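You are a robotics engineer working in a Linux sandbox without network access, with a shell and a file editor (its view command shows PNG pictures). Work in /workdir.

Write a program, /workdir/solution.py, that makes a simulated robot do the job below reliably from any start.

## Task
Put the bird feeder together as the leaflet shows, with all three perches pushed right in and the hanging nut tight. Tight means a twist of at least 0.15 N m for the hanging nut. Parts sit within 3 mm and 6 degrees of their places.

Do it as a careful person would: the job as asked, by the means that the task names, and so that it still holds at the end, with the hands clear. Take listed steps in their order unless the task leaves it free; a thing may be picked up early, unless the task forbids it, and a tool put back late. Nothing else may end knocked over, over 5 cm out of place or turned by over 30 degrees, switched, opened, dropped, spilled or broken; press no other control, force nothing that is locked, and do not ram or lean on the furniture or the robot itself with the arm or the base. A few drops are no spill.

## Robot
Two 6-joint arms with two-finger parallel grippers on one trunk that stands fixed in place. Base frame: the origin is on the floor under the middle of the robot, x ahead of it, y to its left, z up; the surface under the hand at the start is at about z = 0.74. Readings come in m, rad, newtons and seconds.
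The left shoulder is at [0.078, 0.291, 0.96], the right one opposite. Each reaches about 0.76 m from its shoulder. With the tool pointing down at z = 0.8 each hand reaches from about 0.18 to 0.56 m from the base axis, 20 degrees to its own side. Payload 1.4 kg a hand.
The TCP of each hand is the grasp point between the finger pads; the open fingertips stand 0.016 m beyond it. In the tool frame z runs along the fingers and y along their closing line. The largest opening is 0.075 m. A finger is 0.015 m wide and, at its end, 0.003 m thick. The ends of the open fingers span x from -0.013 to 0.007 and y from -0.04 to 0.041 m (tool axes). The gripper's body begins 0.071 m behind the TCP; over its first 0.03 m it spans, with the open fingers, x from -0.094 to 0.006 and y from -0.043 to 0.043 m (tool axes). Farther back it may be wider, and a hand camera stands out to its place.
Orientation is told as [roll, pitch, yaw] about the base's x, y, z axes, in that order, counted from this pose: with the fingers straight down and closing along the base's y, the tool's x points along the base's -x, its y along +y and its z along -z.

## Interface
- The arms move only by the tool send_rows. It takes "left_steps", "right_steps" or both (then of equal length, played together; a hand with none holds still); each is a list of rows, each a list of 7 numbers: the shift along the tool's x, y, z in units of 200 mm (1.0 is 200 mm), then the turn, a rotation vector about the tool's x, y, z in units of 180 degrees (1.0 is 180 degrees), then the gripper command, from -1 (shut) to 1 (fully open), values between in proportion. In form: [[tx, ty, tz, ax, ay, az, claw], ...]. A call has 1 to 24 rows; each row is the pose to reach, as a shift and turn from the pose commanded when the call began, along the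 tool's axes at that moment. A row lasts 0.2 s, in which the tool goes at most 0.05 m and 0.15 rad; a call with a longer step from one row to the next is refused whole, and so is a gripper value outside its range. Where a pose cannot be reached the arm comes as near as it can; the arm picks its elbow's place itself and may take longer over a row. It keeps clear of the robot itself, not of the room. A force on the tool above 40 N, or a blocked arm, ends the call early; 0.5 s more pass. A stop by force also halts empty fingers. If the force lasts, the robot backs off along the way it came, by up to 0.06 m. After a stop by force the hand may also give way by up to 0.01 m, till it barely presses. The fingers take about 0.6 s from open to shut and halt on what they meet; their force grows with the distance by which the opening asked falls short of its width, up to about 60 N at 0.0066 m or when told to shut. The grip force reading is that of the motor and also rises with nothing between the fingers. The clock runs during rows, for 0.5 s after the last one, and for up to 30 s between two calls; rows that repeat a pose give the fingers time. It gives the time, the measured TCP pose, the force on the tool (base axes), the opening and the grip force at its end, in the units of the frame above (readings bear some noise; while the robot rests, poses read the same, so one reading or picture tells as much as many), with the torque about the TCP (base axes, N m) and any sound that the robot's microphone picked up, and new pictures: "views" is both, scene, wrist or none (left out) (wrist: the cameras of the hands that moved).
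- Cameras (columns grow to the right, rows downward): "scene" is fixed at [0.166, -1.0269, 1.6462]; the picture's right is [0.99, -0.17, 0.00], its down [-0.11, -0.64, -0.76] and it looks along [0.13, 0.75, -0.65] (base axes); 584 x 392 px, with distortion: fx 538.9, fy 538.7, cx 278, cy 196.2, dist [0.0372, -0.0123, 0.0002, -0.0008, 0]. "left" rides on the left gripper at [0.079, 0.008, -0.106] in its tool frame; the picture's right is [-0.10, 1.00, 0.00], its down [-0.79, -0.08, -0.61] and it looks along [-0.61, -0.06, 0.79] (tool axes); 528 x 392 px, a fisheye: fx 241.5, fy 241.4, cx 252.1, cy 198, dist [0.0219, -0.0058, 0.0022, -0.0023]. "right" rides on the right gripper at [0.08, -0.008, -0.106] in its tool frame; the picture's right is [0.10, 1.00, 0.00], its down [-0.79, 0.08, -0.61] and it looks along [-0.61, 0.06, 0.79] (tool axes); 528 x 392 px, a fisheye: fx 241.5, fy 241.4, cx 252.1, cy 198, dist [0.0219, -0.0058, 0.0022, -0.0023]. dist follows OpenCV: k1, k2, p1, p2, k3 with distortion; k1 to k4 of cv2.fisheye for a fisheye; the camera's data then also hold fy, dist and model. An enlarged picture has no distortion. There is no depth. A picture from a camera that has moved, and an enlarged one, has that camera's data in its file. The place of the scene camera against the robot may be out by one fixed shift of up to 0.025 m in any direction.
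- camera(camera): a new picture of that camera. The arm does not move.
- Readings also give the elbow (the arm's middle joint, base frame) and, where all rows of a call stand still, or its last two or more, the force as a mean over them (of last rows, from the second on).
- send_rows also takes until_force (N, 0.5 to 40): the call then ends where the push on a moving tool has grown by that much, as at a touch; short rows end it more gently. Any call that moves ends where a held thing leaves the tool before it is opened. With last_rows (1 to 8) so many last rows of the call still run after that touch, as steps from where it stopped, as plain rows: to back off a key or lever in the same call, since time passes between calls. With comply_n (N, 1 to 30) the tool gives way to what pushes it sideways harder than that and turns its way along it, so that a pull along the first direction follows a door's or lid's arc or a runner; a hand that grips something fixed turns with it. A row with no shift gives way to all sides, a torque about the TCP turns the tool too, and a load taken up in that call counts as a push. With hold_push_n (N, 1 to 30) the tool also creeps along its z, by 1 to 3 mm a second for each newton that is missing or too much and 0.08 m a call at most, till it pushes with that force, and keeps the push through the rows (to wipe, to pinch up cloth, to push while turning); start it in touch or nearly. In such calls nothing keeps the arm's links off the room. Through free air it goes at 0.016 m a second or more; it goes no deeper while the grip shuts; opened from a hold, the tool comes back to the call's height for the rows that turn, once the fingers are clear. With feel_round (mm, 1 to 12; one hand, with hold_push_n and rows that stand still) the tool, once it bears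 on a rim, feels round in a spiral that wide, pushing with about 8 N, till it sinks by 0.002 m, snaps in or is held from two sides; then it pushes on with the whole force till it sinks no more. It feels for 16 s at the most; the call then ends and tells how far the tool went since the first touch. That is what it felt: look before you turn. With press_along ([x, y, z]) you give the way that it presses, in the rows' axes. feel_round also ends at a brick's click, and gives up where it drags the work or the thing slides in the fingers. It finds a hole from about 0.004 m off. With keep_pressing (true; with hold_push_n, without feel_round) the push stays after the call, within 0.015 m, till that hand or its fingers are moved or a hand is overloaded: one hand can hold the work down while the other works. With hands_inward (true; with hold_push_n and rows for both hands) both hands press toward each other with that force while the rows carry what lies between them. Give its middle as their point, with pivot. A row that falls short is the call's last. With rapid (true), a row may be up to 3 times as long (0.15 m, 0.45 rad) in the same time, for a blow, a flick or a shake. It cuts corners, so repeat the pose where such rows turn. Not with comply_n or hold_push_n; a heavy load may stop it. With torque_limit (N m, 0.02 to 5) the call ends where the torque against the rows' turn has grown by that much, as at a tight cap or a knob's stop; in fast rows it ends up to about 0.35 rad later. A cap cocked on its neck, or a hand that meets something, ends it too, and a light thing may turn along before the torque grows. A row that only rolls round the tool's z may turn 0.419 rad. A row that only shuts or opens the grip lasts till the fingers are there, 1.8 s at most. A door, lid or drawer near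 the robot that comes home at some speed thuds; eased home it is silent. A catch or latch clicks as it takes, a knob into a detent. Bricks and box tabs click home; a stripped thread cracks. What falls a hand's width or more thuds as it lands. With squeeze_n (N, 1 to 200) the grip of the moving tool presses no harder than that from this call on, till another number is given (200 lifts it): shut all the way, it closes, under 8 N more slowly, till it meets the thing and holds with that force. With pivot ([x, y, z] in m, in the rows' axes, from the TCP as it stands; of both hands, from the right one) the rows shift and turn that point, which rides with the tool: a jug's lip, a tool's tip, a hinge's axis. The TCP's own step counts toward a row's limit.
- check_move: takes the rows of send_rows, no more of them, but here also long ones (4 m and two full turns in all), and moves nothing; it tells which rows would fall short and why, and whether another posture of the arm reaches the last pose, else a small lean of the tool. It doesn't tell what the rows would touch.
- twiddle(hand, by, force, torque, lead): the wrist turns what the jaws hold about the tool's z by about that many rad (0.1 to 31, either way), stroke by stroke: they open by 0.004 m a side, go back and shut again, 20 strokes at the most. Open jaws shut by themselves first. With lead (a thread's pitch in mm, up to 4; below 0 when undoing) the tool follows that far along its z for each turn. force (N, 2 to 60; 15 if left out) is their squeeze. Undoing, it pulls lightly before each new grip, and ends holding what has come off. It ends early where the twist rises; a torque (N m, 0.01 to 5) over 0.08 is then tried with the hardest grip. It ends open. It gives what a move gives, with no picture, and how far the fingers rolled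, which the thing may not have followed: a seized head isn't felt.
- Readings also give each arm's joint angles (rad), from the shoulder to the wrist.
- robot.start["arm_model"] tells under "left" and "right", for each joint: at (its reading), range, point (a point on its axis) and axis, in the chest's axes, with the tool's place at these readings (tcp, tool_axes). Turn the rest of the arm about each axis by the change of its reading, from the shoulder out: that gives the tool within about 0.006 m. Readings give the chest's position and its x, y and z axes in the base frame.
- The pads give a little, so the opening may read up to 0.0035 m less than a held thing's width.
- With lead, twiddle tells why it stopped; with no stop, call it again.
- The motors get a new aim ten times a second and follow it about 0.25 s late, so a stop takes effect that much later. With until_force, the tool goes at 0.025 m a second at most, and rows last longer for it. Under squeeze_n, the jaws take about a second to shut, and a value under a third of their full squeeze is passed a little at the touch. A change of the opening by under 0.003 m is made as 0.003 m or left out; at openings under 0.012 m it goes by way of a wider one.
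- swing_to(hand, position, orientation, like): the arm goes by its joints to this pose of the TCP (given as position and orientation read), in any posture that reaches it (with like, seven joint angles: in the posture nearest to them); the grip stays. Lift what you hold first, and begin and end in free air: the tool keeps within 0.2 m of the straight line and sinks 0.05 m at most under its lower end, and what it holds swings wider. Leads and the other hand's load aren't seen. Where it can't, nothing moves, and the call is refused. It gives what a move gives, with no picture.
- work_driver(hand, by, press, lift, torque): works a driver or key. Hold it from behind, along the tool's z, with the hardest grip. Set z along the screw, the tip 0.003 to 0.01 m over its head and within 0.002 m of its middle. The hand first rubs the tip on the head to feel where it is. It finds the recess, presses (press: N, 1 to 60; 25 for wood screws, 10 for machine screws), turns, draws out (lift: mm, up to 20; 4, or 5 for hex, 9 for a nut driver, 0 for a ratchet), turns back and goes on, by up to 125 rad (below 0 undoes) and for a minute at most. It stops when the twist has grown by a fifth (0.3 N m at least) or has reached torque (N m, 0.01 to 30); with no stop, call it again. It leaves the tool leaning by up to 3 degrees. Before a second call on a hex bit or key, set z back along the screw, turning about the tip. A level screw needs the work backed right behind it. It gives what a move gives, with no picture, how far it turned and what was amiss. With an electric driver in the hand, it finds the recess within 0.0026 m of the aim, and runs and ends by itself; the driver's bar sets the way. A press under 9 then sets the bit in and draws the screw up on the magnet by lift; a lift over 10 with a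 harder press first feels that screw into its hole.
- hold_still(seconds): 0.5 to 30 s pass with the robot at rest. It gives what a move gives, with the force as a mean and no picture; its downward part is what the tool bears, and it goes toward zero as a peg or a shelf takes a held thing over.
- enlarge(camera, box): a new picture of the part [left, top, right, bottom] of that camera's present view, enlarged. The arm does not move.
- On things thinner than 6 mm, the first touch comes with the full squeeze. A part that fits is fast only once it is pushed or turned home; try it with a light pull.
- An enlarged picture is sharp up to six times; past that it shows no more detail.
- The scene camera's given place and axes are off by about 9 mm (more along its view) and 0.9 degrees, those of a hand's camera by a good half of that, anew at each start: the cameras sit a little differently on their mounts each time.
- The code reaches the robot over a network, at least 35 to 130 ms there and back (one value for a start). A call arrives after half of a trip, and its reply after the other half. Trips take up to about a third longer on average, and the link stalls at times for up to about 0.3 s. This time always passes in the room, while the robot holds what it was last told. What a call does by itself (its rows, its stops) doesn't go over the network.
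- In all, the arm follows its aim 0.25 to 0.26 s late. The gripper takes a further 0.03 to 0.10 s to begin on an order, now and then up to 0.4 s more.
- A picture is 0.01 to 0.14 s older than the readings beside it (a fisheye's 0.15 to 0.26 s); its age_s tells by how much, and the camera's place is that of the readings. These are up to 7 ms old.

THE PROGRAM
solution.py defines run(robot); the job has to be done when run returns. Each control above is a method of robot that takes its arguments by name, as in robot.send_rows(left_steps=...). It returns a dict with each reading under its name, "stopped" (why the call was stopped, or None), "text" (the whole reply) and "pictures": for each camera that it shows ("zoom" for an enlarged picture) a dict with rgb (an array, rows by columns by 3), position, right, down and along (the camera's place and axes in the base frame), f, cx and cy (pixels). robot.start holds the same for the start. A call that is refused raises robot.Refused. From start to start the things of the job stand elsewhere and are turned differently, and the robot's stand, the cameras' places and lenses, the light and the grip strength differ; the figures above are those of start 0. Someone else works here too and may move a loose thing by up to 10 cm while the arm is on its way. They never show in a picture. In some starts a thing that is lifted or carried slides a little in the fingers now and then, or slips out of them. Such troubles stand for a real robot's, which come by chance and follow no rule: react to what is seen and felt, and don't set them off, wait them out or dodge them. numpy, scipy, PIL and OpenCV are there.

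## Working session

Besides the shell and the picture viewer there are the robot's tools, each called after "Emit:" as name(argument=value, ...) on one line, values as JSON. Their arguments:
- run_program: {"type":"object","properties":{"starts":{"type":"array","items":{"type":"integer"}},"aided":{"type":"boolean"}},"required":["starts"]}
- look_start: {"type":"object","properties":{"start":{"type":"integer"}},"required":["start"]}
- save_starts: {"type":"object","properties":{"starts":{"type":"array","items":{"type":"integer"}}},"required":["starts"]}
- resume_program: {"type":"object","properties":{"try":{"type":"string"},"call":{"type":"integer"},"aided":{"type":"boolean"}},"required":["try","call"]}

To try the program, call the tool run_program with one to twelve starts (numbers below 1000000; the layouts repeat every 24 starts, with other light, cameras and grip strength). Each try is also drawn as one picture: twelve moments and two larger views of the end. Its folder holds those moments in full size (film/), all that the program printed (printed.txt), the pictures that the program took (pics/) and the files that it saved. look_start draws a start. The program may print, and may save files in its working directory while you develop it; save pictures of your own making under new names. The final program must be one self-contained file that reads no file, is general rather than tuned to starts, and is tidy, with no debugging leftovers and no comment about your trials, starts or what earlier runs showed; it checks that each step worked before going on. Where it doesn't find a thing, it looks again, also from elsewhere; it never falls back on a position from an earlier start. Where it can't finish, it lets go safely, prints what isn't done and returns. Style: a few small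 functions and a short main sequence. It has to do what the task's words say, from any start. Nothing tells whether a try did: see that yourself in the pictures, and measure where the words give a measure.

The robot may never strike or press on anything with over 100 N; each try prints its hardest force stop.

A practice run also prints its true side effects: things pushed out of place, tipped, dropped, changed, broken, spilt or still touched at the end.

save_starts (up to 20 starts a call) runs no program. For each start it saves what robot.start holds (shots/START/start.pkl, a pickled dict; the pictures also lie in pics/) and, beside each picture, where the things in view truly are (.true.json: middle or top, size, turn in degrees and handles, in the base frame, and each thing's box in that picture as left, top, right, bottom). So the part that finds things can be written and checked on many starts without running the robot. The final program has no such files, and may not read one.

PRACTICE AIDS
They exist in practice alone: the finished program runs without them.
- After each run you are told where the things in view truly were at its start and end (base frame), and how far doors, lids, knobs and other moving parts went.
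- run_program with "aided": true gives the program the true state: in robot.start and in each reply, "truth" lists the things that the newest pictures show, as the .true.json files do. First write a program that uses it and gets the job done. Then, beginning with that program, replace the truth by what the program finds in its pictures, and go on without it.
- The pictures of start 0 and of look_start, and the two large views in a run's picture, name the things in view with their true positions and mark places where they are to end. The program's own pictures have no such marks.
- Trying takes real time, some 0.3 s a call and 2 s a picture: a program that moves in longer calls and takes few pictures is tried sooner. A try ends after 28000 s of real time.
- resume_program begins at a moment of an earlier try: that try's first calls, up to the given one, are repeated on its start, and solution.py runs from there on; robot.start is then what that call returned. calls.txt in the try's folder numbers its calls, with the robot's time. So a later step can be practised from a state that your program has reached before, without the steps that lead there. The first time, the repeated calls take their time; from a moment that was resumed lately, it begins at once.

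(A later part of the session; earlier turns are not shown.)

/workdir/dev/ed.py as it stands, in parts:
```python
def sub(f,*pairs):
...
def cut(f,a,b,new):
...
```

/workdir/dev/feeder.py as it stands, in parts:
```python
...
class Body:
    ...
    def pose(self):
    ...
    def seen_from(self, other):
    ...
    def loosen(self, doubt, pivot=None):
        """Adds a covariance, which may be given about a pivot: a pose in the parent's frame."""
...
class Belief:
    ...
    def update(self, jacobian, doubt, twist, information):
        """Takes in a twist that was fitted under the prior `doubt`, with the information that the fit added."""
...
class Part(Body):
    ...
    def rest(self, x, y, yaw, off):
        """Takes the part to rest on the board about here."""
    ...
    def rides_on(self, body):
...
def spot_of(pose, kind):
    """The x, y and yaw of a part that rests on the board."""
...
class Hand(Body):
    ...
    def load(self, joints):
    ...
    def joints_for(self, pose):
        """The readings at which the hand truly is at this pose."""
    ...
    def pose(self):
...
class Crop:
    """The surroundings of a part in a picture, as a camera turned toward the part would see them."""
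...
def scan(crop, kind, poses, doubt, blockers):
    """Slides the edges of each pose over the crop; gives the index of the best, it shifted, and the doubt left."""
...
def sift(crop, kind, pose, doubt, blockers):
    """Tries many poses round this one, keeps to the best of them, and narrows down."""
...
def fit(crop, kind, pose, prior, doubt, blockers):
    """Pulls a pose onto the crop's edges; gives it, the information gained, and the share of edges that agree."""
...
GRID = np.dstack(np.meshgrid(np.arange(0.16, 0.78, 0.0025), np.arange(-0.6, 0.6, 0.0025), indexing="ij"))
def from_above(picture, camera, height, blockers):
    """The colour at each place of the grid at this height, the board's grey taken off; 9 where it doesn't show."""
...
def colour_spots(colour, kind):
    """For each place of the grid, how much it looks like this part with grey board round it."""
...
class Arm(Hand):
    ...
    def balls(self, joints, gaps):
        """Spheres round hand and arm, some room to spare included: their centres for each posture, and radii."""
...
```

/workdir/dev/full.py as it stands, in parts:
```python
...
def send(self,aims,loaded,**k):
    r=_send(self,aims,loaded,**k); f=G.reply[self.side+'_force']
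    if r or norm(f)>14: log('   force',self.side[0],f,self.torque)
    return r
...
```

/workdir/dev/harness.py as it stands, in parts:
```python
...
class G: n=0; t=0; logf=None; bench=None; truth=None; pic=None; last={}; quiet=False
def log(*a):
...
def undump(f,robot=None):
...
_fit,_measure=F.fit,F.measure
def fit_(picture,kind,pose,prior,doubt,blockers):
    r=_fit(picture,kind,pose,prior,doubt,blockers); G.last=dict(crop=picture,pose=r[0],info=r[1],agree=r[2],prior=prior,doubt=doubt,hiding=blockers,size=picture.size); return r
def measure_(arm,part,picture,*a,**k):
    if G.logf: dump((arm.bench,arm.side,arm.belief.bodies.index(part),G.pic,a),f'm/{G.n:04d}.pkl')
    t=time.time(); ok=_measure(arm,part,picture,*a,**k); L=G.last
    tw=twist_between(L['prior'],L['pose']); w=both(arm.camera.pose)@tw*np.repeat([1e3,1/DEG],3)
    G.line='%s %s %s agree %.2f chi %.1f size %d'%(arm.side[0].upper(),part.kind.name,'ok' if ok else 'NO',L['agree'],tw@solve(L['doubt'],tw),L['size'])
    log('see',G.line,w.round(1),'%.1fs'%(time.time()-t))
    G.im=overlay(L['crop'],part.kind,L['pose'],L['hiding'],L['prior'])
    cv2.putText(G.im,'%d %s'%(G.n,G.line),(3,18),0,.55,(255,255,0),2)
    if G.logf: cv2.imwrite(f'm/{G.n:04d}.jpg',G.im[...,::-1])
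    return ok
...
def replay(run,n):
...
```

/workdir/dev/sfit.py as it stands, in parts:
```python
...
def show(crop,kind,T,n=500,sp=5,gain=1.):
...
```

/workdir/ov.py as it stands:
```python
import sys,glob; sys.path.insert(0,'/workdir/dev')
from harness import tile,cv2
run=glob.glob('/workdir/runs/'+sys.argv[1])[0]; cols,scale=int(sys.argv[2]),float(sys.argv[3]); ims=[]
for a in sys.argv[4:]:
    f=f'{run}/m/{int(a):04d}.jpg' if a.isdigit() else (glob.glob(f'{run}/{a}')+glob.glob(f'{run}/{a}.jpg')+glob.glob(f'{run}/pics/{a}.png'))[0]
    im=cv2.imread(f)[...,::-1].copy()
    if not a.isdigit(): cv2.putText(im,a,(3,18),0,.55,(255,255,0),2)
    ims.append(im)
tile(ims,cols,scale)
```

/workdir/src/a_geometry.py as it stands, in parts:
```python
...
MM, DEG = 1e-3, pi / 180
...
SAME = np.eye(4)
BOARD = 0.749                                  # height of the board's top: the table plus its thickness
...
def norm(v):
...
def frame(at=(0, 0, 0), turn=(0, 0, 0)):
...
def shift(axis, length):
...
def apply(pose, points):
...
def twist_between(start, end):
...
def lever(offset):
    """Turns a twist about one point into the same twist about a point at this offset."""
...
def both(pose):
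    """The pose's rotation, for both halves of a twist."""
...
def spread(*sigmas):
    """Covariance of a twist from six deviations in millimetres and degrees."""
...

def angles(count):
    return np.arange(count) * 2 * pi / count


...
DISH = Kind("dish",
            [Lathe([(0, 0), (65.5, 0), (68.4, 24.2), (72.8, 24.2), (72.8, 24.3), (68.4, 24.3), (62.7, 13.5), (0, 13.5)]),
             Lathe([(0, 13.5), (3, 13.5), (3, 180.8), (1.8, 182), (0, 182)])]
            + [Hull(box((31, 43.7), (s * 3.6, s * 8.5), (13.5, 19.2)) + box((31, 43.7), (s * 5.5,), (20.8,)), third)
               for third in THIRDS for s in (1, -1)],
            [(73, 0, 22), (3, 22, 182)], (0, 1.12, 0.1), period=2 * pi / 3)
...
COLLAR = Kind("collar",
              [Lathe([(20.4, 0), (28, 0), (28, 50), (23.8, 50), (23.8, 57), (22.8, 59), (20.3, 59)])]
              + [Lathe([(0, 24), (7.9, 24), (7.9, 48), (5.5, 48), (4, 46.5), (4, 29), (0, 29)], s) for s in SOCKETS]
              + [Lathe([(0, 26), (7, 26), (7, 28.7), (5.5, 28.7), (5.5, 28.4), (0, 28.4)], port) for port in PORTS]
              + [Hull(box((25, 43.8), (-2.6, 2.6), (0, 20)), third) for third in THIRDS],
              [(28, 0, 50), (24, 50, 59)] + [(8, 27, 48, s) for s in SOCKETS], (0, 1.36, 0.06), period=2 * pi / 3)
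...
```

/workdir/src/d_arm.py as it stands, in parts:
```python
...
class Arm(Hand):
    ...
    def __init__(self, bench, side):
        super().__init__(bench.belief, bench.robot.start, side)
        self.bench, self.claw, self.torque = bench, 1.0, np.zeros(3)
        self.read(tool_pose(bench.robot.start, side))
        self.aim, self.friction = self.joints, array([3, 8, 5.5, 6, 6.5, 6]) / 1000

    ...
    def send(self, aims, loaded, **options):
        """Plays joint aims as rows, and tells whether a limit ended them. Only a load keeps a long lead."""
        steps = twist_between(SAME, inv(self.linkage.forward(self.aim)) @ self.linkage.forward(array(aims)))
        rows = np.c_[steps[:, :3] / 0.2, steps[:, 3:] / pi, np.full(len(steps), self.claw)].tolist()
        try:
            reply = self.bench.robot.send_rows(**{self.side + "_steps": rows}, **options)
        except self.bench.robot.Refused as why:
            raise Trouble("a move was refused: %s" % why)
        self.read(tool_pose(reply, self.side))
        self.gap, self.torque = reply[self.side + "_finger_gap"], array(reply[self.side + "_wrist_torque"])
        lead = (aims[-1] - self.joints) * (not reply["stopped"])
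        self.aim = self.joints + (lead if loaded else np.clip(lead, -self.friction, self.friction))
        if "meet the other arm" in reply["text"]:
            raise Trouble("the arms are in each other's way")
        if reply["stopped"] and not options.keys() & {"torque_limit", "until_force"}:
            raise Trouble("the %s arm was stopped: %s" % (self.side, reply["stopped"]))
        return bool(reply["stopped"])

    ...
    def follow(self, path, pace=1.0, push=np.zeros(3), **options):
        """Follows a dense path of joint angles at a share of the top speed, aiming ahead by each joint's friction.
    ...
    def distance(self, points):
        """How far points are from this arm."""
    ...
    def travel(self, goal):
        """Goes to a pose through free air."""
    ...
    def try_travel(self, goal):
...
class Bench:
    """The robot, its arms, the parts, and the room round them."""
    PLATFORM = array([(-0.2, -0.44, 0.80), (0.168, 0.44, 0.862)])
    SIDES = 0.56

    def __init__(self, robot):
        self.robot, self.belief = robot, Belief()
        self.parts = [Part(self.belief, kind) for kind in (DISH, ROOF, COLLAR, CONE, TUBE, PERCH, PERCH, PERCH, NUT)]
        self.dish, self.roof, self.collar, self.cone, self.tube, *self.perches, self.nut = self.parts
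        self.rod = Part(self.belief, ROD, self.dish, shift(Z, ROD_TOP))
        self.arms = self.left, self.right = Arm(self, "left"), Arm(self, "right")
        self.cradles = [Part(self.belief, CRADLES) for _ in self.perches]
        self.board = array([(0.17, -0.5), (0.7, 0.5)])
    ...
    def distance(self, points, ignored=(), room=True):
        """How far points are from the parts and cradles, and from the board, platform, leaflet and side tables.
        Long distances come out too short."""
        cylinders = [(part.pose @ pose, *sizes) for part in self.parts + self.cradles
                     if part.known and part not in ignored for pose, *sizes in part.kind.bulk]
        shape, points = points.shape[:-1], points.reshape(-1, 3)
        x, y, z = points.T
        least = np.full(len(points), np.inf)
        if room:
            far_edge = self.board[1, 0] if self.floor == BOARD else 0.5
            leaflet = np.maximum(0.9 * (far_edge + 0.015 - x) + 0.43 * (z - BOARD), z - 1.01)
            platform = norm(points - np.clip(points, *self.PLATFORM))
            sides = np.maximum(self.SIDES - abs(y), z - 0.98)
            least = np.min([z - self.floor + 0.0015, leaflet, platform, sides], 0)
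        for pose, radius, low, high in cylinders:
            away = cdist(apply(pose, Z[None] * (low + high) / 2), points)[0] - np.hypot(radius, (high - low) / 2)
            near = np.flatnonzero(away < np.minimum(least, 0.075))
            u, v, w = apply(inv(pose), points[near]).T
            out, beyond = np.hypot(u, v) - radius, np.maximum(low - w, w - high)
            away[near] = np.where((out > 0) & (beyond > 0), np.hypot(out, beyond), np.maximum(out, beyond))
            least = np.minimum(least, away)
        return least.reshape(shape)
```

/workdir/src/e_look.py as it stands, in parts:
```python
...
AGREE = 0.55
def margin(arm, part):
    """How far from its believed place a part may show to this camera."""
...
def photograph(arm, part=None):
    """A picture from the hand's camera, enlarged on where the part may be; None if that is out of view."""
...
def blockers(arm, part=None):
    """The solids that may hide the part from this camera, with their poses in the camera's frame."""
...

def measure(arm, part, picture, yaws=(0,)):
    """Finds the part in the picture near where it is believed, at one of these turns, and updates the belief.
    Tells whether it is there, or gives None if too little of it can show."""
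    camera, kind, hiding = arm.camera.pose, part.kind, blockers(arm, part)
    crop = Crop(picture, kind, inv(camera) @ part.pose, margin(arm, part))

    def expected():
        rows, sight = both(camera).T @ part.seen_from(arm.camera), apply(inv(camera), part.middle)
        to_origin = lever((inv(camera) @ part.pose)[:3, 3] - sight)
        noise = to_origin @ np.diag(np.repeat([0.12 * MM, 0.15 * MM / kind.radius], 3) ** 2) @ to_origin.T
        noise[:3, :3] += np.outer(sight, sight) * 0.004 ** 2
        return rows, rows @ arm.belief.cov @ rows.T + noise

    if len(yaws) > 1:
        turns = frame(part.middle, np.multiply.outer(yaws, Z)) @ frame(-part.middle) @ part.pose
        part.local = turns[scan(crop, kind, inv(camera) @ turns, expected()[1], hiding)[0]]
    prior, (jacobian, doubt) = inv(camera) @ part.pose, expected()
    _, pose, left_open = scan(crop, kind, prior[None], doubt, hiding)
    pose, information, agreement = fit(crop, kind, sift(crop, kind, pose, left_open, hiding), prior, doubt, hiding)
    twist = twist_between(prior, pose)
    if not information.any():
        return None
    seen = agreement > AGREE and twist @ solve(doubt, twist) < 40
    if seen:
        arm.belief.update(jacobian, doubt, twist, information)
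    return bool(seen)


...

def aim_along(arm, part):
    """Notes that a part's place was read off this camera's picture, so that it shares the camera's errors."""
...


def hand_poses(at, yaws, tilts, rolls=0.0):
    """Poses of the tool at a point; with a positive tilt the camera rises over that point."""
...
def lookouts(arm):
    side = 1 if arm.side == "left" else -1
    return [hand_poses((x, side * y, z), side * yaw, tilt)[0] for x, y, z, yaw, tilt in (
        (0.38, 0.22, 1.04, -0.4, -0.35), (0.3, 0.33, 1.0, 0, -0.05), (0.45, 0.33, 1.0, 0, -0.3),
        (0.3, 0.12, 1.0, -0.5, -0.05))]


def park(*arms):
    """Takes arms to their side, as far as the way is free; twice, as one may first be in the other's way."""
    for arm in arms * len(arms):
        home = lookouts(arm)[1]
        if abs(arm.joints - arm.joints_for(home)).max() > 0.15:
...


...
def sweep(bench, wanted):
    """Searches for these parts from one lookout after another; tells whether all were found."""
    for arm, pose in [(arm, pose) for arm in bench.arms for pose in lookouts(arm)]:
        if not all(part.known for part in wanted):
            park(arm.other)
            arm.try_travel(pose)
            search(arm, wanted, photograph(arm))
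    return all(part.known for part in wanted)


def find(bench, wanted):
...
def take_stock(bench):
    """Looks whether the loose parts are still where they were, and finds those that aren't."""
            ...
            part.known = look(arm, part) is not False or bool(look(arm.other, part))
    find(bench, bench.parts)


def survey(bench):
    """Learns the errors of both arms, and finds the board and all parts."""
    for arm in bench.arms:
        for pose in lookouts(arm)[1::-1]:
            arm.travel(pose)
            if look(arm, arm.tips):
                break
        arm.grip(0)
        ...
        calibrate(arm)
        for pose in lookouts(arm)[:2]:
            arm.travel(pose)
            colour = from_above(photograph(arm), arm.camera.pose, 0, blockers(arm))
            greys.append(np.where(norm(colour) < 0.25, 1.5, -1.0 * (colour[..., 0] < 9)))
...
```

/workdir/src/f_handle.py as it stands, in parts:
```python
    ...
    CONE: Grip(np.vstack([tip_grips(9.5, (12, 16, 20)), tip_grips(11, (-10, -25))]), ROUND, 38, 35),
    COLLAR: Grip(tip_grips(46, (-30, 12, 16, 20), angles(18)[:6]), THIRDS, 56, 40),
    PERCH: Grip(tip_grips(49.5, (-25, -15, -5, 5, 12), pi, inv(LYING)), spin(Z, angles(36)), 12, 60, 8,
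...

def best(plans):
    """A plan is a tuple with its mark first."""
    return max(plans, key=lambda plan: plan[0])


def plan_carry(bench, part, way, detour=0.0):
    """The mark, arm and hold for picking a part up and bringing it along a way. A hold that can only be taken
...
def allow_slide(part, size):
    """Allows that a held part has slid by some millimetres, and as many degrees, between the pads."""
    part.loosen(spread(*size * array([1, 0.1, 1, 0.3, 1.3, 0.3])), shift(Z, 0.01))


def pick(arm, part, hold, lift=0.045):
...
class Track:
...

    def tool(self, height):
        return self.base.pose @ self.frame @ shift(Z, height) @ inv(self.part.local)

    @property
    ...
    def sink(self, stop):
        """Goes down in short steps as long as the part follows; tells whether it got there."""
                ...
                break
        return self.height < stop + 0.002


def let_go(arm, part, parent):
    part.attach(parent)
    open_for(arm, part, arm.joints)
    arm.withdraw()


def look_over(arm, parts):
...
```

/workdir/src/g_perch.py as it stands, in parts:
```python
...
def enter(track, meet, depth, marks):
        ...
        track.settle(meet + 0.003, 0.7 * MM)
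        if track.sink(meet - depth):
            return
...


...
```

View /workdir/pics/m1.png

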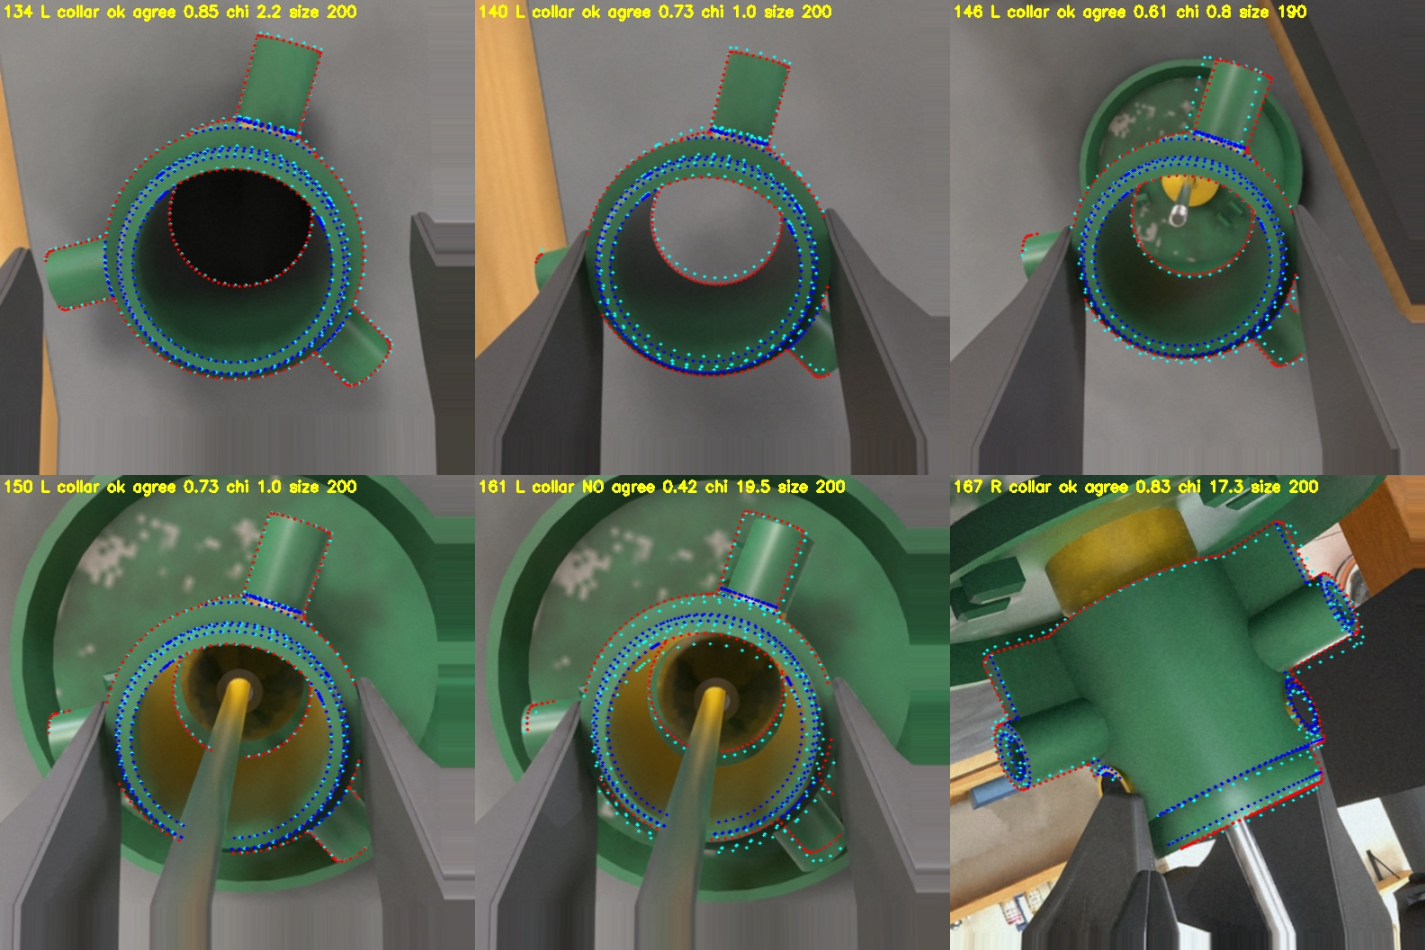

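View /workdir/pics/m.png

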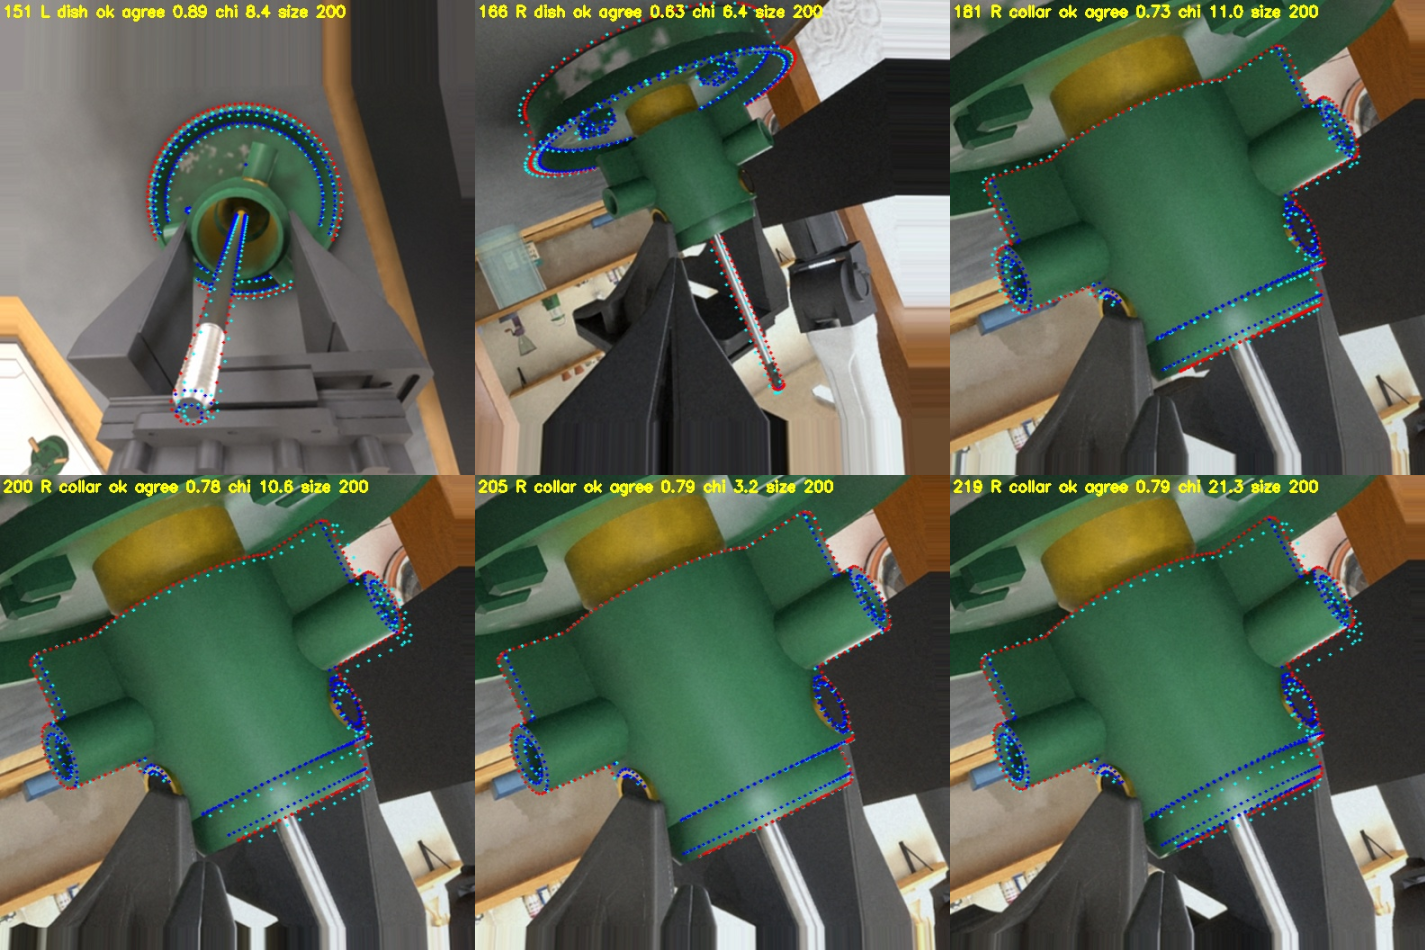

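```bash
cd /workdir; ls runs/058_start40 | head -30; python3 - <<'E'
import json,glob
for s in (16,7,10):
    T=json.load(open(glob.glob(f'shots/{s}/pics/*scene*.true.json')[0]))
    T=T if isinstance(T,list) else T.get('things',T)
    for t in T:
        if 'dish' in t['name'] or 'collar' in t['name']: print(s,{k:v for k,v in t.items() if k!='box'})
E
grep -h 'dish True\|collar True' runs/05[47]*/log.txt | head; python3 ov.py '058*' 3 1 10 25 93 142 166 204
```

```text
calls.txt
ck_end.pkl
ck_s0.pkl
ck_s1.pkl
ck_s2.pkl
film
film.png
log.txt
m
pics
printed.txt
solution.py
16 {'name': 'feeder dish', 'centre': [0.252, 0.068, 0.84], 'size': [0.146, 0.146, 0.182], 'yaw': -42.0, 'tilt': 0, 'foot_top_z': [0.749, 0.931]}
16 {'name': 'port collar', 'centre': [0.449, 0.221, 0.778], 'size': [0.091, 0.079, 0.059], 'yaw': 99.0, 'tilt': 0, 'foot_top_z': [0.749, 0.808]}
7 {'name': 'feeder dish', 'centre': [0.468, -0.047, 0.84], 'size': [0.146, 0.146, 0.182], 'yaw': 101.0, 'tilt': 0, 'foot_top_z': [0.749, 0.931]}
7 {'name': 'port collar', 'centre': [0.388, 0.165, 0.778], 'size': [0.091, 0.079, 0.059], 'yaw': -107.0, 'tilt': 0, 'foot_top_z': [0.749, 0.808]}
10 {'name': 'feeder dish', 'centre': [0.296, -0.017, 0.84], 'size': [0.146, 0.146, 0.182], 'yaw': -62.0, 'tilt': 0, 'foot_top_z': [0.749, 0.931]}
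10 {'name': 'port collar', 'centre': [0.485, 0.246, 0.778], 'size': [0.091, 0.079, 0.059], 'yaw': -96.0, 'tilt': 0, 'foot_top_z': [0.749, 0.808]}
  57  114.7 dish True [463.7 -41.3 840. ] z axis [ 0. -0.  1.] yaw 11.4
  57  114.7 collar True [392.  166.6 778.5] z axis [ 0. -0.  1.] yaw 43.2
```

View /workdir/pics/m.png

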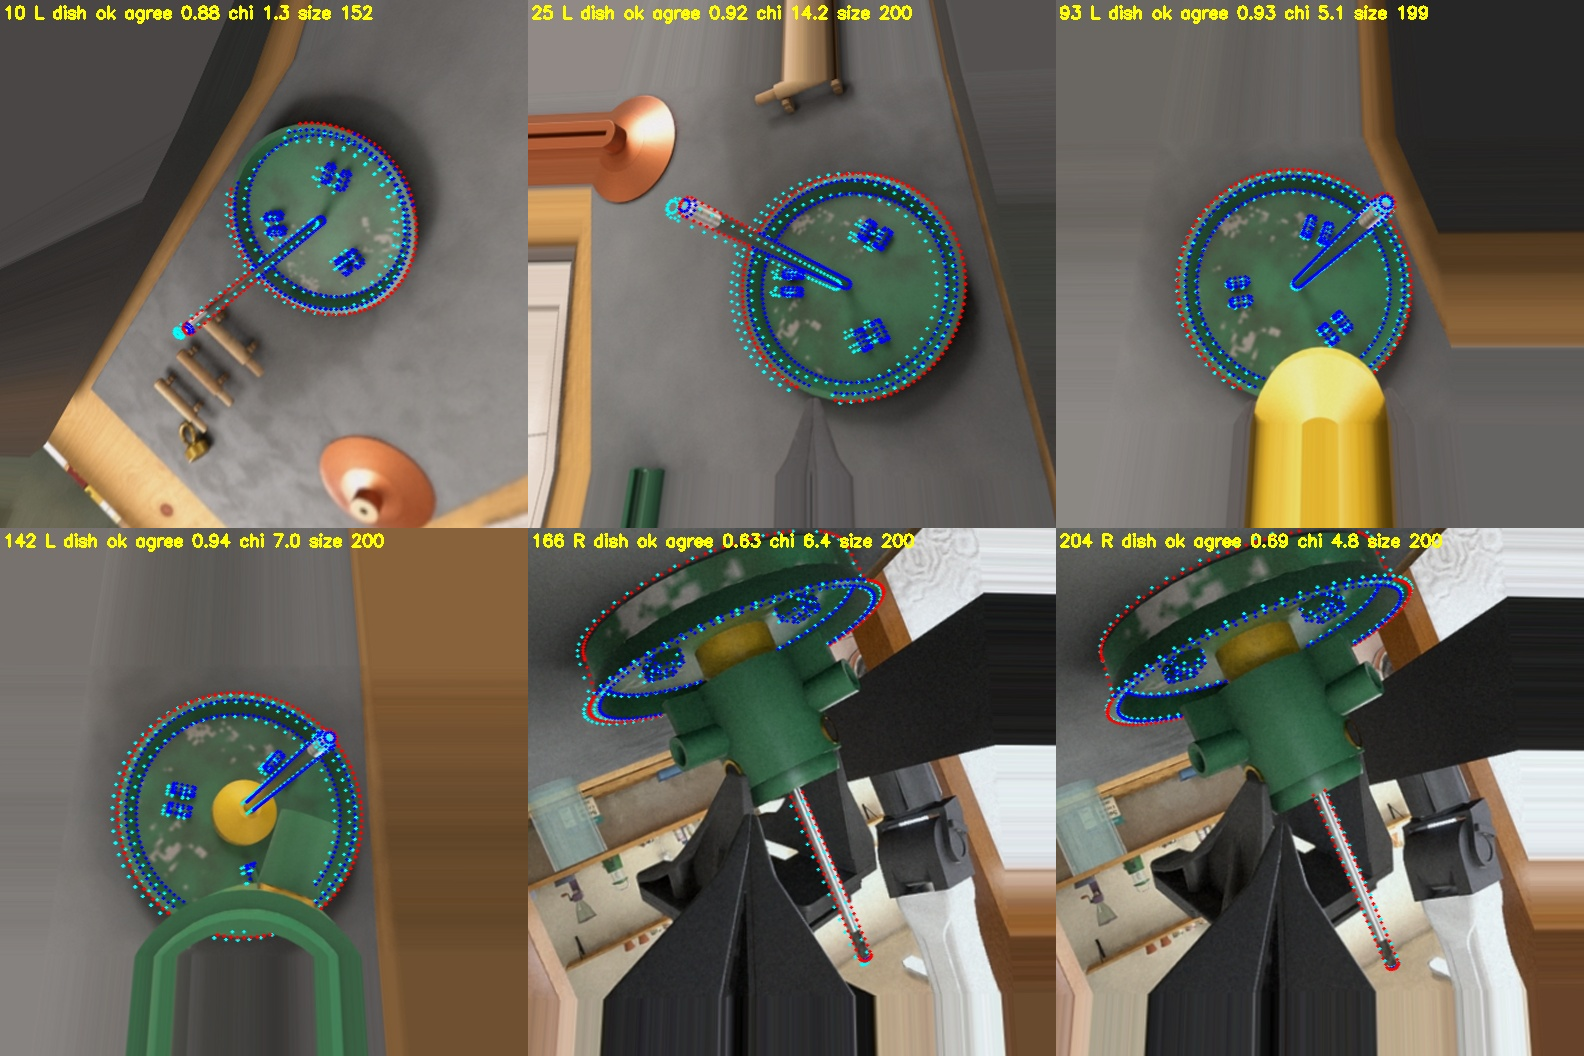

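```bash
cd /workdir; cat > /tmp/t1.py <<'E'
import sys; sys.path.insert(0,'/workdir/dev')
from harness import *
for n in (13,16,19,22,25,27,42,44):
    b,side,i,ref,a=undump(f'runs/058_start40/m/{n:04d}.pkl'); arm=getattr(b,side)
    c,r=arm.balls(arm.joints[None],[0])
    c=c[0]; k=np.argmin(c[:,0]-r)
    print(n,side,arm.joints.round(2),'tcp',arm.pose[:3,3].round(3),'z',arm.pose[:3,2],'cam',arm.camera.pose[:3,3].round(3),'wrist',c[-9].round(3),c[-8].round(3),'minx',k,len(r),c[k].round(3),r[k].round(3))
print(arm.linkage.limits.T, arm.linkage.points.round(3))
E
python3 /tmp/t1.py; grep -l "robot's body" runs/*/log.txt | head -20; grep -h "robot's body" runs/*/log.txt | wc -l
```

```text
13 left [ 1.98 -0.48  2.56  1.26  2.16 -1.43] tcp [0.14 0.16 0.94] z [ 0.59 -0.07 -0.81] cam [0.14 0.13 1.07] wrist [-0.02  0.12  1.04] [-0.01  0.13  1.12] minx 44 53 [-0.02  0.12  1.04] 0.052
16 left [ 1.76 -0.4   2.52  0.83  2.12 -0.12] tcp [0.13 0.14 0.91] z [ 0.51 -0.24 -0.83] cam [0.1  0.23 0.99] wrist [0.02 0.07 1.06] [0.02 0.1  1.13] minx 44 53 [0.02 0.07 1.06] 0.052
19 left [ 1.73 -0.41  2.46  0.87  2.1  -0.05] tcp [0.12 0.13 0.92] z [ 0.49 -0.24 -0.84] cam [0.1  0.23 1.  ] wrist [0.02 0.06 1.08] [0.03 0.1  1.15] minx 44 53 [0.02 0.06 1.08] 0.052
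22 left [ 1.73 -0.41  2.46  0.87  2.1  -0.05] tcp [0.12 0.13 0.92] z [ 0.49 -0.24 -0.84] cam [0.1  0.23 1.  ] wrist [0.02 0.06 1.08] [0.03 0.1  1.15] minx 44 53 [0.02 0.06 1.08] 0.052
25 left [ 0.31 -0.6   2.71  0.61  1.18  1.85] tcp [0.22 0.14 0.91] z [ 0.23 -0.45 -0.86] cam [0.18 0.12 1.02] wrist [0.25 0.24 1.06] [0.21 0.25 1.12] minx 46 53 [-0.06  0.34  1.18] 0.052
27 left [1.24 0.56 1.45 1.47 2.03 1.79] tcp [ 0.2  -0.    0.91] z [ 0.34  0.44 -0.83] cam [ 0.1  -0.06  0.95] wrist [ 0.2  -0.12  1.04] [ 0.2  -0.12  1.12] minx 51 53 [0.08 0.24 1.03] 0.052
42 right [ 1.66  0.74  1.22  1.35  2.17 -0.4 ] tcp [0.14 0.07 0.93] z [ 0.59 -0.13 -0.8 ] cam [0.11 0.03 1.04] wrist [0.03 0.07 1.05] [0.03 0.1  1.12] minx 50 53 [0.02 0.15 1.11] 0.052
44 right [ 0.77  0.29  1.83  0.93  0.95 -1.94] tcp [ 0.28 -0.    0.9 ] z [-0.36  0.44 -0.82] cam [ 0.39 -0.07  0.95] wrist [ 0.26 -0.11  1.05] [ 0.27 -0.1   1.13] minx 51 53 [ 0.1  -0.27  1.04] 0.052
[[-2.58 -1.54  0.03 -1.54  0.03 -2.06]
 [ 3.02  2.06  3.05  1.54  3.11  2.06]] [[ 0.06 -0.3   0.92]
 [ 0.07 -0.29  0.96]
 [ 0.12 -0.25  1.22]
 [ 0.3  -0.09  1.27]
 [ 0.33 -0.06  1.2 ]
 [ 0.3  -0.08  1.16]]
runs/013_start9/log.txt
runs/058_start40/log.txt
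9
```

```bash
cd /workdir; sed -n 10,24p runs/058_start40/calls.txt | cut -c1-220; ls runs/058_start40/film | head -20; ls runs | tail -12
```

```text
10 18.5 s enlarge
11 24.5 s send_rows
12 26.3 s send_rows
13 26.4 s enlarge
14 30.8 s send_rows
15 31.6 s send_rows
16 31.6 s enlarge
17 33.3 s send_rows
18 34.1 s send_rows
19 34.2 s enlarge
20 35.6 s send_rows
21 36.4 s send_rows
22 36.5 s enlarge
23 42.0 s send_rows
24 44.9 s send_rows
00_0s.png
01_31s.png
02_57s.png
03_90s.png
04_115s.png
05_148s.png
06_180s.png
07_225s.png
08_279s.png
09_369s.png
10_478s.png
11_530s.png
047_start9
048_start9
049_start9
050_start10
051_start10
052_start10
053_start10
054_start10
055_start10
056_start7
057_start7
058_start40
```

```bash
cd /workdir; cat > /tmp/e1.py <<'E'
import sys; sys.path.insert(0,'dev')
from ed import *
cut('src/e_look.py','def measure(','def aim_along(','''def measure(arm, part, picture, any_turn=False):
    """Finds the part in the picture near where it is believed, and updates the belief.
    Tells whether it is there, or gives None if too little of it can show."""
    camera, kind, hiding = arm.camera.pose, part.kind, blockers(arm, part)
    crop = Crop(picture, kind, inv(camera) @ part.pose, margin(arm, part))

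    def expected():
        rows, sight = both(camera).T @ part.seen_from(arm.camera), apply(inv(camera), part.middle)
        to_origin = lever((inv(camera) @ part.pose)[:3, 3] - sight)
        noise = to_origin @ np.diag(np.repeat([0.12 * MM, 0.15 * MM / kind.radius], 3) ** 2) @ to_origin.T
        noise[:3, :3] += np.outer(sight, sight) * 0.004 ** 2
        return rows, rows @ arm.belief.cov @ rows.T + noise

    def trial(start):
        part.local = start
        prior, (jacobian, doubt) = inv(camera) @ part.pose, expected()
        _, pose, left_open = scan(crop, kind, prior[None], doubt, hiding)
        pose, information, agreement = fit(crop, kind, sift(crop, kind, pose, left_open, hiding), prior, doubt, hiding)
        return agreement, start, jacobian, doubt, twist_between(prior, pose), information

    starts = [before := part.local]
    if any_turn and kind.period:
        yaws = np.arange(0, kind.period, 10 * DEG) - kind.period / 2
        turns = frame(part.middle, np.outer(yaws, Z)) @ frame(-part.middle) @ part.pose
        starts = [half[scan(crop, kind, inv(camera) @ half, expected()[1], hiding)[0]] for half in np.split(turns, 2)]
    agreement, start, jacobian, doubt, twist, information = best(map(trial, starts))
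    seen = bool(agreement > AGREE and twist @ solve(doubt, twist) < 40)
    part.local = start if seen else before
    if seen:
        arm.belief.update(jacobian, doubt, twist, information)
    return seen if information.any() else None


def look(arm, part):
    """Measures a part in a new picture; if it isn't as believed, allows that it was pushed or has slid."""
    picture = photograph(arm, part)
    seen = picture and measure(arm, part, picture)
    if seen is False and part in arm.bench.parts:
        before = arm.belief.cov.copy()
        part.loosen(spread(4, 4, 4, 6, 6, 6) if part.parent else spread(6, 6, 0, 0, 0, 8 * bool(part.kind.period)))
        seen = measure(arm, part, photograph(arm, part) or picture, not part.parent and part.kind is not DISH)
        if not seen:
            arm.belief.cov = before
    return seen


def search(arm, wanted, picture):
    """Looks over the arm's half of the board for those of these parts whose place isn't known."""
    bench = arm.bench
    for part in wanted:
        if part.known:
            continue
        kind, yaw = part.kind, spot_of(part.pose, part.kind)[2]
        height = 0.015 if kind is DISH else apply(kind.rest, kind.middle)[2]
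        spots = colour_spots(from_above(picture, arm.camera.pose, height, blockers(arm)), kind)
        places = np.dstack([GRID, np.full(spots.shape, BOARD + 0.015)])
        spots[bench.distance(places, [rider for rider in bench.parts if rider.rides_on(part)], False) < 0.006] = 0
        spots[(abs(GRID - bench.board.mean(0)) > np.ptp(bench.board, axis=0) / 2 + 0.03).any(-1)] = 0
        spots[GRID[..., 1] * arm.outward < -0.01 - kind.radius] = 0
        for _ in range(2):
            if spots.max() < 0.12:
                break
            place = GRID.reshape(-1, 2)[spots.argmax()]
            spots[norm(GRID - place) < max(0.03, 0.7 * kind.radius)] = 0
            part.rest(*place, yaw, 4 + 0.12 * kind.radius / MM)
            aim_along(arm, part)
            close = photograph(arm, part)
            part.known = bool(close and measure(arm, part, close, any_turn=True))
            if part.known:
                break


''')
sub('src/e_look.py','''    side = 1 if arm.side == "left" else -1
    return [hand_poses((x, side * y, z), side * yaw, tilt)[0] for x, y, z, yaw, tilt in (
        (0.38, 0.22, 1.04, -0.4, -0.35), (0.3, 0.33, 1.0, 0, -0.05), (0.45, 0.33, 1.0, 0, -0.3),
''','''    """Poses of the tool from which its camera overlooks the board; the arm parks at the first."""
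    return [hand_poses((x, arm.outward * y, z), arm.outward * yaw, tilt)[0] for x, y, z, yaw, tilt in (
        (0.3, 0.33, 1.0, 0, -0.05), (0.38, 0.22, 1.04, -0.4, -0.35), (0.45, 0.33, 1.0, 0, -0.3),
''','home = lookouts(arm)[1]','home = lookouts(arm)[0]','for pose in lookouts(arm)[1::-1]:','for pose in lookouts(arm)[:2]:',
'''        for pose in lookouts(arm)[:2]:
            arm.travel(pose)
            colour''','''        for pose in lookouts(arm)[1::-1]:
            arm.travel(pose)
            colour''',
'''    for arm, pose in [(arm, pose) for arm in bench.arms for pose in lookouts(arm)]:
        if not all(part.known for part in wanted):
            park(arm.other)
            arm.try_travel(pose)
''','''    for arm, number in [(arm, number) for numbers in ((0,), (1, 2, 3)) for arm in bench.arms for number in numbers]:
        if not all(part.known for part in wanted):
            park(arm.other)
            arm.try_travel(lookouts(arm)[number])
''','''    find(bench, bench.parts)
    bench.perches.sort''','''    find(bench, bench.parts)
    park(*bench.arms)
    take_stock(bench)
    bench.perches.sort''')
sub('src/d_arm.py','self.bench, self.claw, self.torque = bench, 1.0, np.zeros(3)','self.bench, self.claw, self.outward = bench, 1.0, 1 if side == "left" else -1',
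'self.gap, self.torque = reply[self.side + "_finger_gap"], array(reply[self.side + "_wrist_torque"])','self.gap = reply[self.side + "_finger_gap"]',
'''    PLATFORM = array([(-0.2, -0.44, 0.80), (0.168, 0.44, 0.862)])
''','''    PLATFORM = array([(-0.2, -0.44, 0.80), (0.168, 0.44, 0.862)])
    TRUNK = array([(-0.2, -0.07, 0.80), (0.03, 0.07, 1.5)])
''','''            platform = norm(points - np.clip(points, *self.PLATFORM))
''','''            robot = [norm(points - np.clip(points, *corners)) for corners in (self.PLATFORM, self.TRUNK)]
''','leaflet, platform, sides]','leaflet, sides, *robot]','from the board, platform, leaflet and side tables','from the board, robot, leaflet and side tables')
sub('src/f_handle.py','''def best(plans):
    """A plan is a tuple with its mark first."""
    return max(plans, key=lambda plan: plan[0])


''','','THIRDS, 56, 40)','THIRDS, 56, 55)',
'''    part.loosen(spread(*size * array([1, 0.1, 1, 0.3, 1.3, 0.3])), shift(Z, 0.01))
''','''    part.loosen(spread(*size * array([1, 0.1, 1, 0.3, 1.3, 0.3])), shift(Z, 0.01))
    part.loosen(spread(0, 0, 0, 0, 0, 1.3 * size * bool(part.kind.period)), part.local)
''','''    def tool(self, height):
        return self.base.pose @ self.frame @ shift(Z, height) @ inv(self.part.local)
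''','''    def tool(self, height, sway=SAME):
        return self.base.pose @ self.frame @ shift(Z, height) @ sway @ inv(self.part.local)
''','''        return self.height < stop + 0.002
''','''        return self.height < stop + 0.002

    def wiggle(self, stop):
        """Presses lightly while it leads the part round and turns it to and fro; tells whether it then goes down."""
        t = np.linspace(0, 4 * pi, 60)
        sway = frame(np.c_[np.cos(t), np.sin(t), 0 * t] * MM, np.outer(np.sin(1.5 * t), Z) * 3.5 * DEG)
        self.arm.follow(self.arm.joints_for(self.tool(self.height, sway)), 0.25, push=-4 * self.part.pose[:3, 2])
        return self.sink(stop)
''')
sub('src/a_geometry.py','''def angles(count):''','''def best(choices):
    """Of tuples that begin with a mark, the one with the highest."""
    return max(choices, key=lambda choice: choice[0])


def angles(count):''')
sub('src/g_perch.py','if track.sink(meet - depth):','if track.sink(meet - depth) or part.kind is COLLAR and track.wiggle(meet - depth):')
sub('dev/full.py','f,self.torque)',"f,G.reply[self.side+'_wrist_torque'])")
sub('dev/harness.py','''G.last=dict(crop=picture,pose=r[0],info=r[1],agree=r[2],prior=prior,doubt=doubt,hiding=blockers,size=picture.size); return r''','''G.fits.append(dict(crop=picture,pose=r[0],info=r[1],agree=r[2],prior=prior,doubt=doubt,hiding=blockers,size=picture.size)); return r''',
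'''t=time.time(); ok=_measure(arm,part,picture,*a,**k); L=G.last''','''t=time.time(); G.fits=[]; ok=_measure(arm,part,picture,*a,**k); G.last=L=max(G.fits,key=lambda f:f['agree'])''',
'''L['size'])
    log''','''L['size'])+(' vs %.2f'%min(f['agree'] for f in G.fits))*(len(G.fits)>1)
    log''',"G.pic,a),f'm/","G.pic,a or tuple(k.values())),f'm/")
E
python3 /tmp/e1.py && python3 build.py && cat > /tmp/t2.py <<'E'
import sys; sys.path.insert(0,'/workdir/dev')
from harness import *
import re
for run in ('runs/058_start40','runs/057_start7'):
  for l in open(run+'/log.txt'):
    if ' see ' in l and re.search('perch|nut|collar|dish',l) and int(l.split()[0])<80 and int(l.split()[0]) not in range(12,47):
        n=int(l.split()[0]); b,arm,part,pic,a=replay(run,n)
        if not a: part.loosen(spread(6,6,0,0,0,8))
        ok=F.measure(arm,part,pic,True); print('      ->',part.pose[:3,2].round(2),round(np.arctan2(part.pose[1,0],part.pose[0,0])/DEG),' was:',l[17:65])
E
python3 /tmp/t2.py 2>&1 | paste - - | cut -c1-250 | sed 's/\[[^]]*\] \([0-9.]*s\)/\1/' | head -50
```

```text
   9    0.0 see L dish NO agree 0.24 chi 42.8 size 175 vs 0.22 1.2s	      -> [0. 0. 1.] 0  was:  dish NO agree 0.22 chi 38.8 size 175 [ 36.8  26
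  10    0.0 see L dish ok agree 0.88 chi 1.3 size 152 vs 0.84 0.9s	      -> [0. 0. 1.] -14  was:  dish ok agree 0.88 chi 1.3 size 152 [ 3.6  9.  
  54    0.0 see L collar ok agree 0.82 chi 9.9 size 137 vs 0.82 1.4s	      -> [ 0. -0.  1.] 9  was:  collar ok agree 0.82 chi 6.5 size 137 [19.5  0.
  56    0.0 see L perch ok agree 0.93 chi 2.8 size 35 vs 0.60 0.5s	      -> [-1.    0.01  0.  ] 180  was:  perch ok agree 0.60 chi 2.6 size 35 [-13.1  -2.
  57    0.0 see L perch ok agree 0.90 chi 0.7 size 28 vs 0.81 0.4s	      -> [-1.    0.   -0.01] 0  was:  perch ok agree 0.90 chi 0.7 size 28 [-6.7  2.6 
  58    0.0 see L perch ok agree 0.93 chi 0.2 size 32 vs 0.77 0.5s	      -> [-1.   -0.01 -0.01] 1  was:  perch ok agree 0.77 chi 0.1 size 32 [ 1.   0.7 
  59    0.0 see L nut ok agree 0.84 chi 5.2 size 30 vs 0.81 1.0s	      -> [-0.94 -0.03 -0.33] 5  was:  nut ok agree 0.81 chi 3.1 size 30 [-10.    6.1 
  65    0.0 see L dish ok agree 0.89 chi 2.3 size 146 vs 0.88 1.0s	      -> [0. 0. 1.] -13  was:  dish ok agree 0.89 chi 8.7 size 146 [-1.6  4.4 
  67    0.0 see L collar ok agree 0.77 chi 5.3 size 167 vs 0.76 1.4s	      -> [ 0. -0.  1.] 9  was:  collar ok agree 0.76 chi 12.4 size 167 [-1.1  1
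  70    0.0 see R perch ok agree 0.91 chi 0.3 size 85 vs 0.48 0.6s	      -> [-1.    0.01  0.  ] 175  was:  perch NO agree 0.52 chi 1.2 size 85 [-0.9 -3.8 
  71    0.0 see R perch ok agree 0.93 chi 0.2 size 85 vs 0.43 0.7s	      -> [-1.    0.01  0.  ] 177  was:  perch NO agree 0.52 chi 0.6 size 85 [-0.8 -5.1 
  72    0.0 see L perch ok agree 0.93 chi 0.2 size 33 vs 0.63 0.4s	      -> [-1.   -0.01 -0.01] 2  was:  perch ok agree 0.66 chi 0.2 size 33 [ 0.5 -0.5 
  73    0.0 see R perch ok agree 0.94 chi 0.1 size 109 vs 0.42 0.5s	      -> [-1.    0.01 -0.  ] -2  was:  perch ok agree 0.95 chi 0.2 size 109 [-0.2 -0.4
  74    0.0 see R perch ok agree 0.95 chi 0.3 size 100 vs 0.54 0.5s	      -> [-1.    0.01 -0.  ] 0  was:  perch NO agree 0.54 chi 0.2 size 100 [-0.2  0.9
  75    0.0 see R perch ok agree 0.96 chi 0.2 size 100 vs 0.41 0.6s	      -> [-1.    0.01 -0.  ] 0  was:  perch NO agree 0.49 chi 0.1 size 100 [-0.1  0.4
  76    0.0 see R nut ok agree 0.89 chi 2.5 size 80 vs 0.89 1.5s	      -> [-0.94 -0.03 -0.34] 2  was:  nut ok agree 0.89 chi 2.9 size 80 [ 0.9  0.  -1
  79    0.0 see L perch ok agree 0.87 chi 0.1 size 32 vs 0.78 0.4s	      -> [-1.    0.   -0.01] -1  was:  perch ok agree 0.78 chi 0.1 size 32 [-1.   1.4 
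   9    0.0 see L dish ok agree 0.85 chi 4.4 size 117 vs 0.80 0.9s	      -> [0. 0. 1.] 8  was:  dish ok agree 0.85 chi 4.4 size 117 [-14.8  21.
  11    0.0 see L dish ok agree 0.82 chi 1.2 size 166 vs 0.78 0.9s	      -> [0. 0. 1.] 11  was:  dish ok agree 0.81 chi 1.8 size 166 [ 9.5  1.2 
  51    0.0 see L collar ok agree 0.88 chi 6.7 size 140 vs 0.87 1.5s	      -> [ 0. -0.  1.] 43  was:  collar ok agree 0.88 chi 6.7 size 140 [-22.9  -
  54    0.0 see L perch ok agree 0.90 chi 1.3 size 63 vs 0.52 0.5s	      -> [-1.   -0.03 -0.01] 2  was:  perch ok agree 0.90 chi 1.3 size 63 [-4.4 -8.5 
  55    0.0 see L perch ok agree 0.93 chi 0.2 size 51 vs 0.61 0.5s	      -> [-1.   -0.03 -0.01] 2  was:  perch ok agree 0.93 chi 0.2 size 51 [ 2.3 -1.9 
  56    0.0 see L perch ok agree 0.91 chi 0.9 size 56 vs 0.51 0.5s	      -> [-1.   -0.04 -0.02] 3  was:  perch ok agree 0.91 chi 0.9 size 56 [ 7.1  0.6 
  57    0.0 see L nut ok agree 0.84 chi 18.0 size 33 vs 0.61 1.2s	      -> [-0.67  0.63 -0.38] -44  was:  nut ok agree 0.84 chi 18.0 size 33 [-15.   22.3
  59    0.0 see R dish ok agree 0.72 chi 8.7 size 200 vs 0.69 1.1s	      -> [ 0. -0.  1.] 11  was:  dish ok agree 0.71 chi 13.4 size 200 [-3.  -4.4
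  61    0.0 see L collar ok agree 0.89 chi 2.6 size 154 vs 0.89 1.3s	      -> [ 0. -0.  1.] 44  was:  collar ok agree 0.89 chi 7.9 size 154 [ 0.   3.
  64    0.0 see R perch ok agree 0.98 chi 0.8 size 120 vs 0.58 0.5s	      -> [-1.   -0.02 -0.  ] 3  was:  perch ok agree 0.97 chi 1.0 size 120 [-1.1  0.4
  65    0.0 see R perch ok agree 0.89 chi 0.6 size 122 vs 0.61 0.6s	      -> [-1.   -0.01 -0.  ] 10  was:  perch ok agree 0.88 chi 0.5 size 122 [-1.5  2.3
  66    0.0 see R perch ok agree 0.65 chi 0.3 size 123 vs 0.62 0.5s	      -> [-1.    0.08 -0.01] 5  was:  perch ok agree 0.62 chi 0.6 size 123 [-1.3  2.4
  67    0.0 see R nut ok agree 0.91 chi 1.0 size 67 vs 0.89 1.4s	      -> [-0.67  0.65 -0.36] -45  was:  nut ok agree 0.90 chi 4.1 size 67 [ 0.5  4.3 -0
  70    0.0 see R dish ok agree 0.87 chi 1.4 size 200 vs 0.82 0.9s	      -> [ 0. -0.  1.] 12  was:  dish ok agree 0.90 chi 4.2 size 200 [-1.4  2.3 
  72    0.0 see R dish ok agree 0.85 chi 0.9 size 200 vs 0.81 0.9s	      -> [ 0. -0.  1.] 12  was:  dish ok agree 0.87 chi 1.9 size 200 [-0.5  0.9 
  79    0.0 see R dish NO agree 0.00 chi 0.0 size 200 vs 0.00 0.5s	      -> [0.01 0.01 1.  ] 12  was:  dish ok agree 0.91 chi 1.5 size 200 [ 0.3  1.7 
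```

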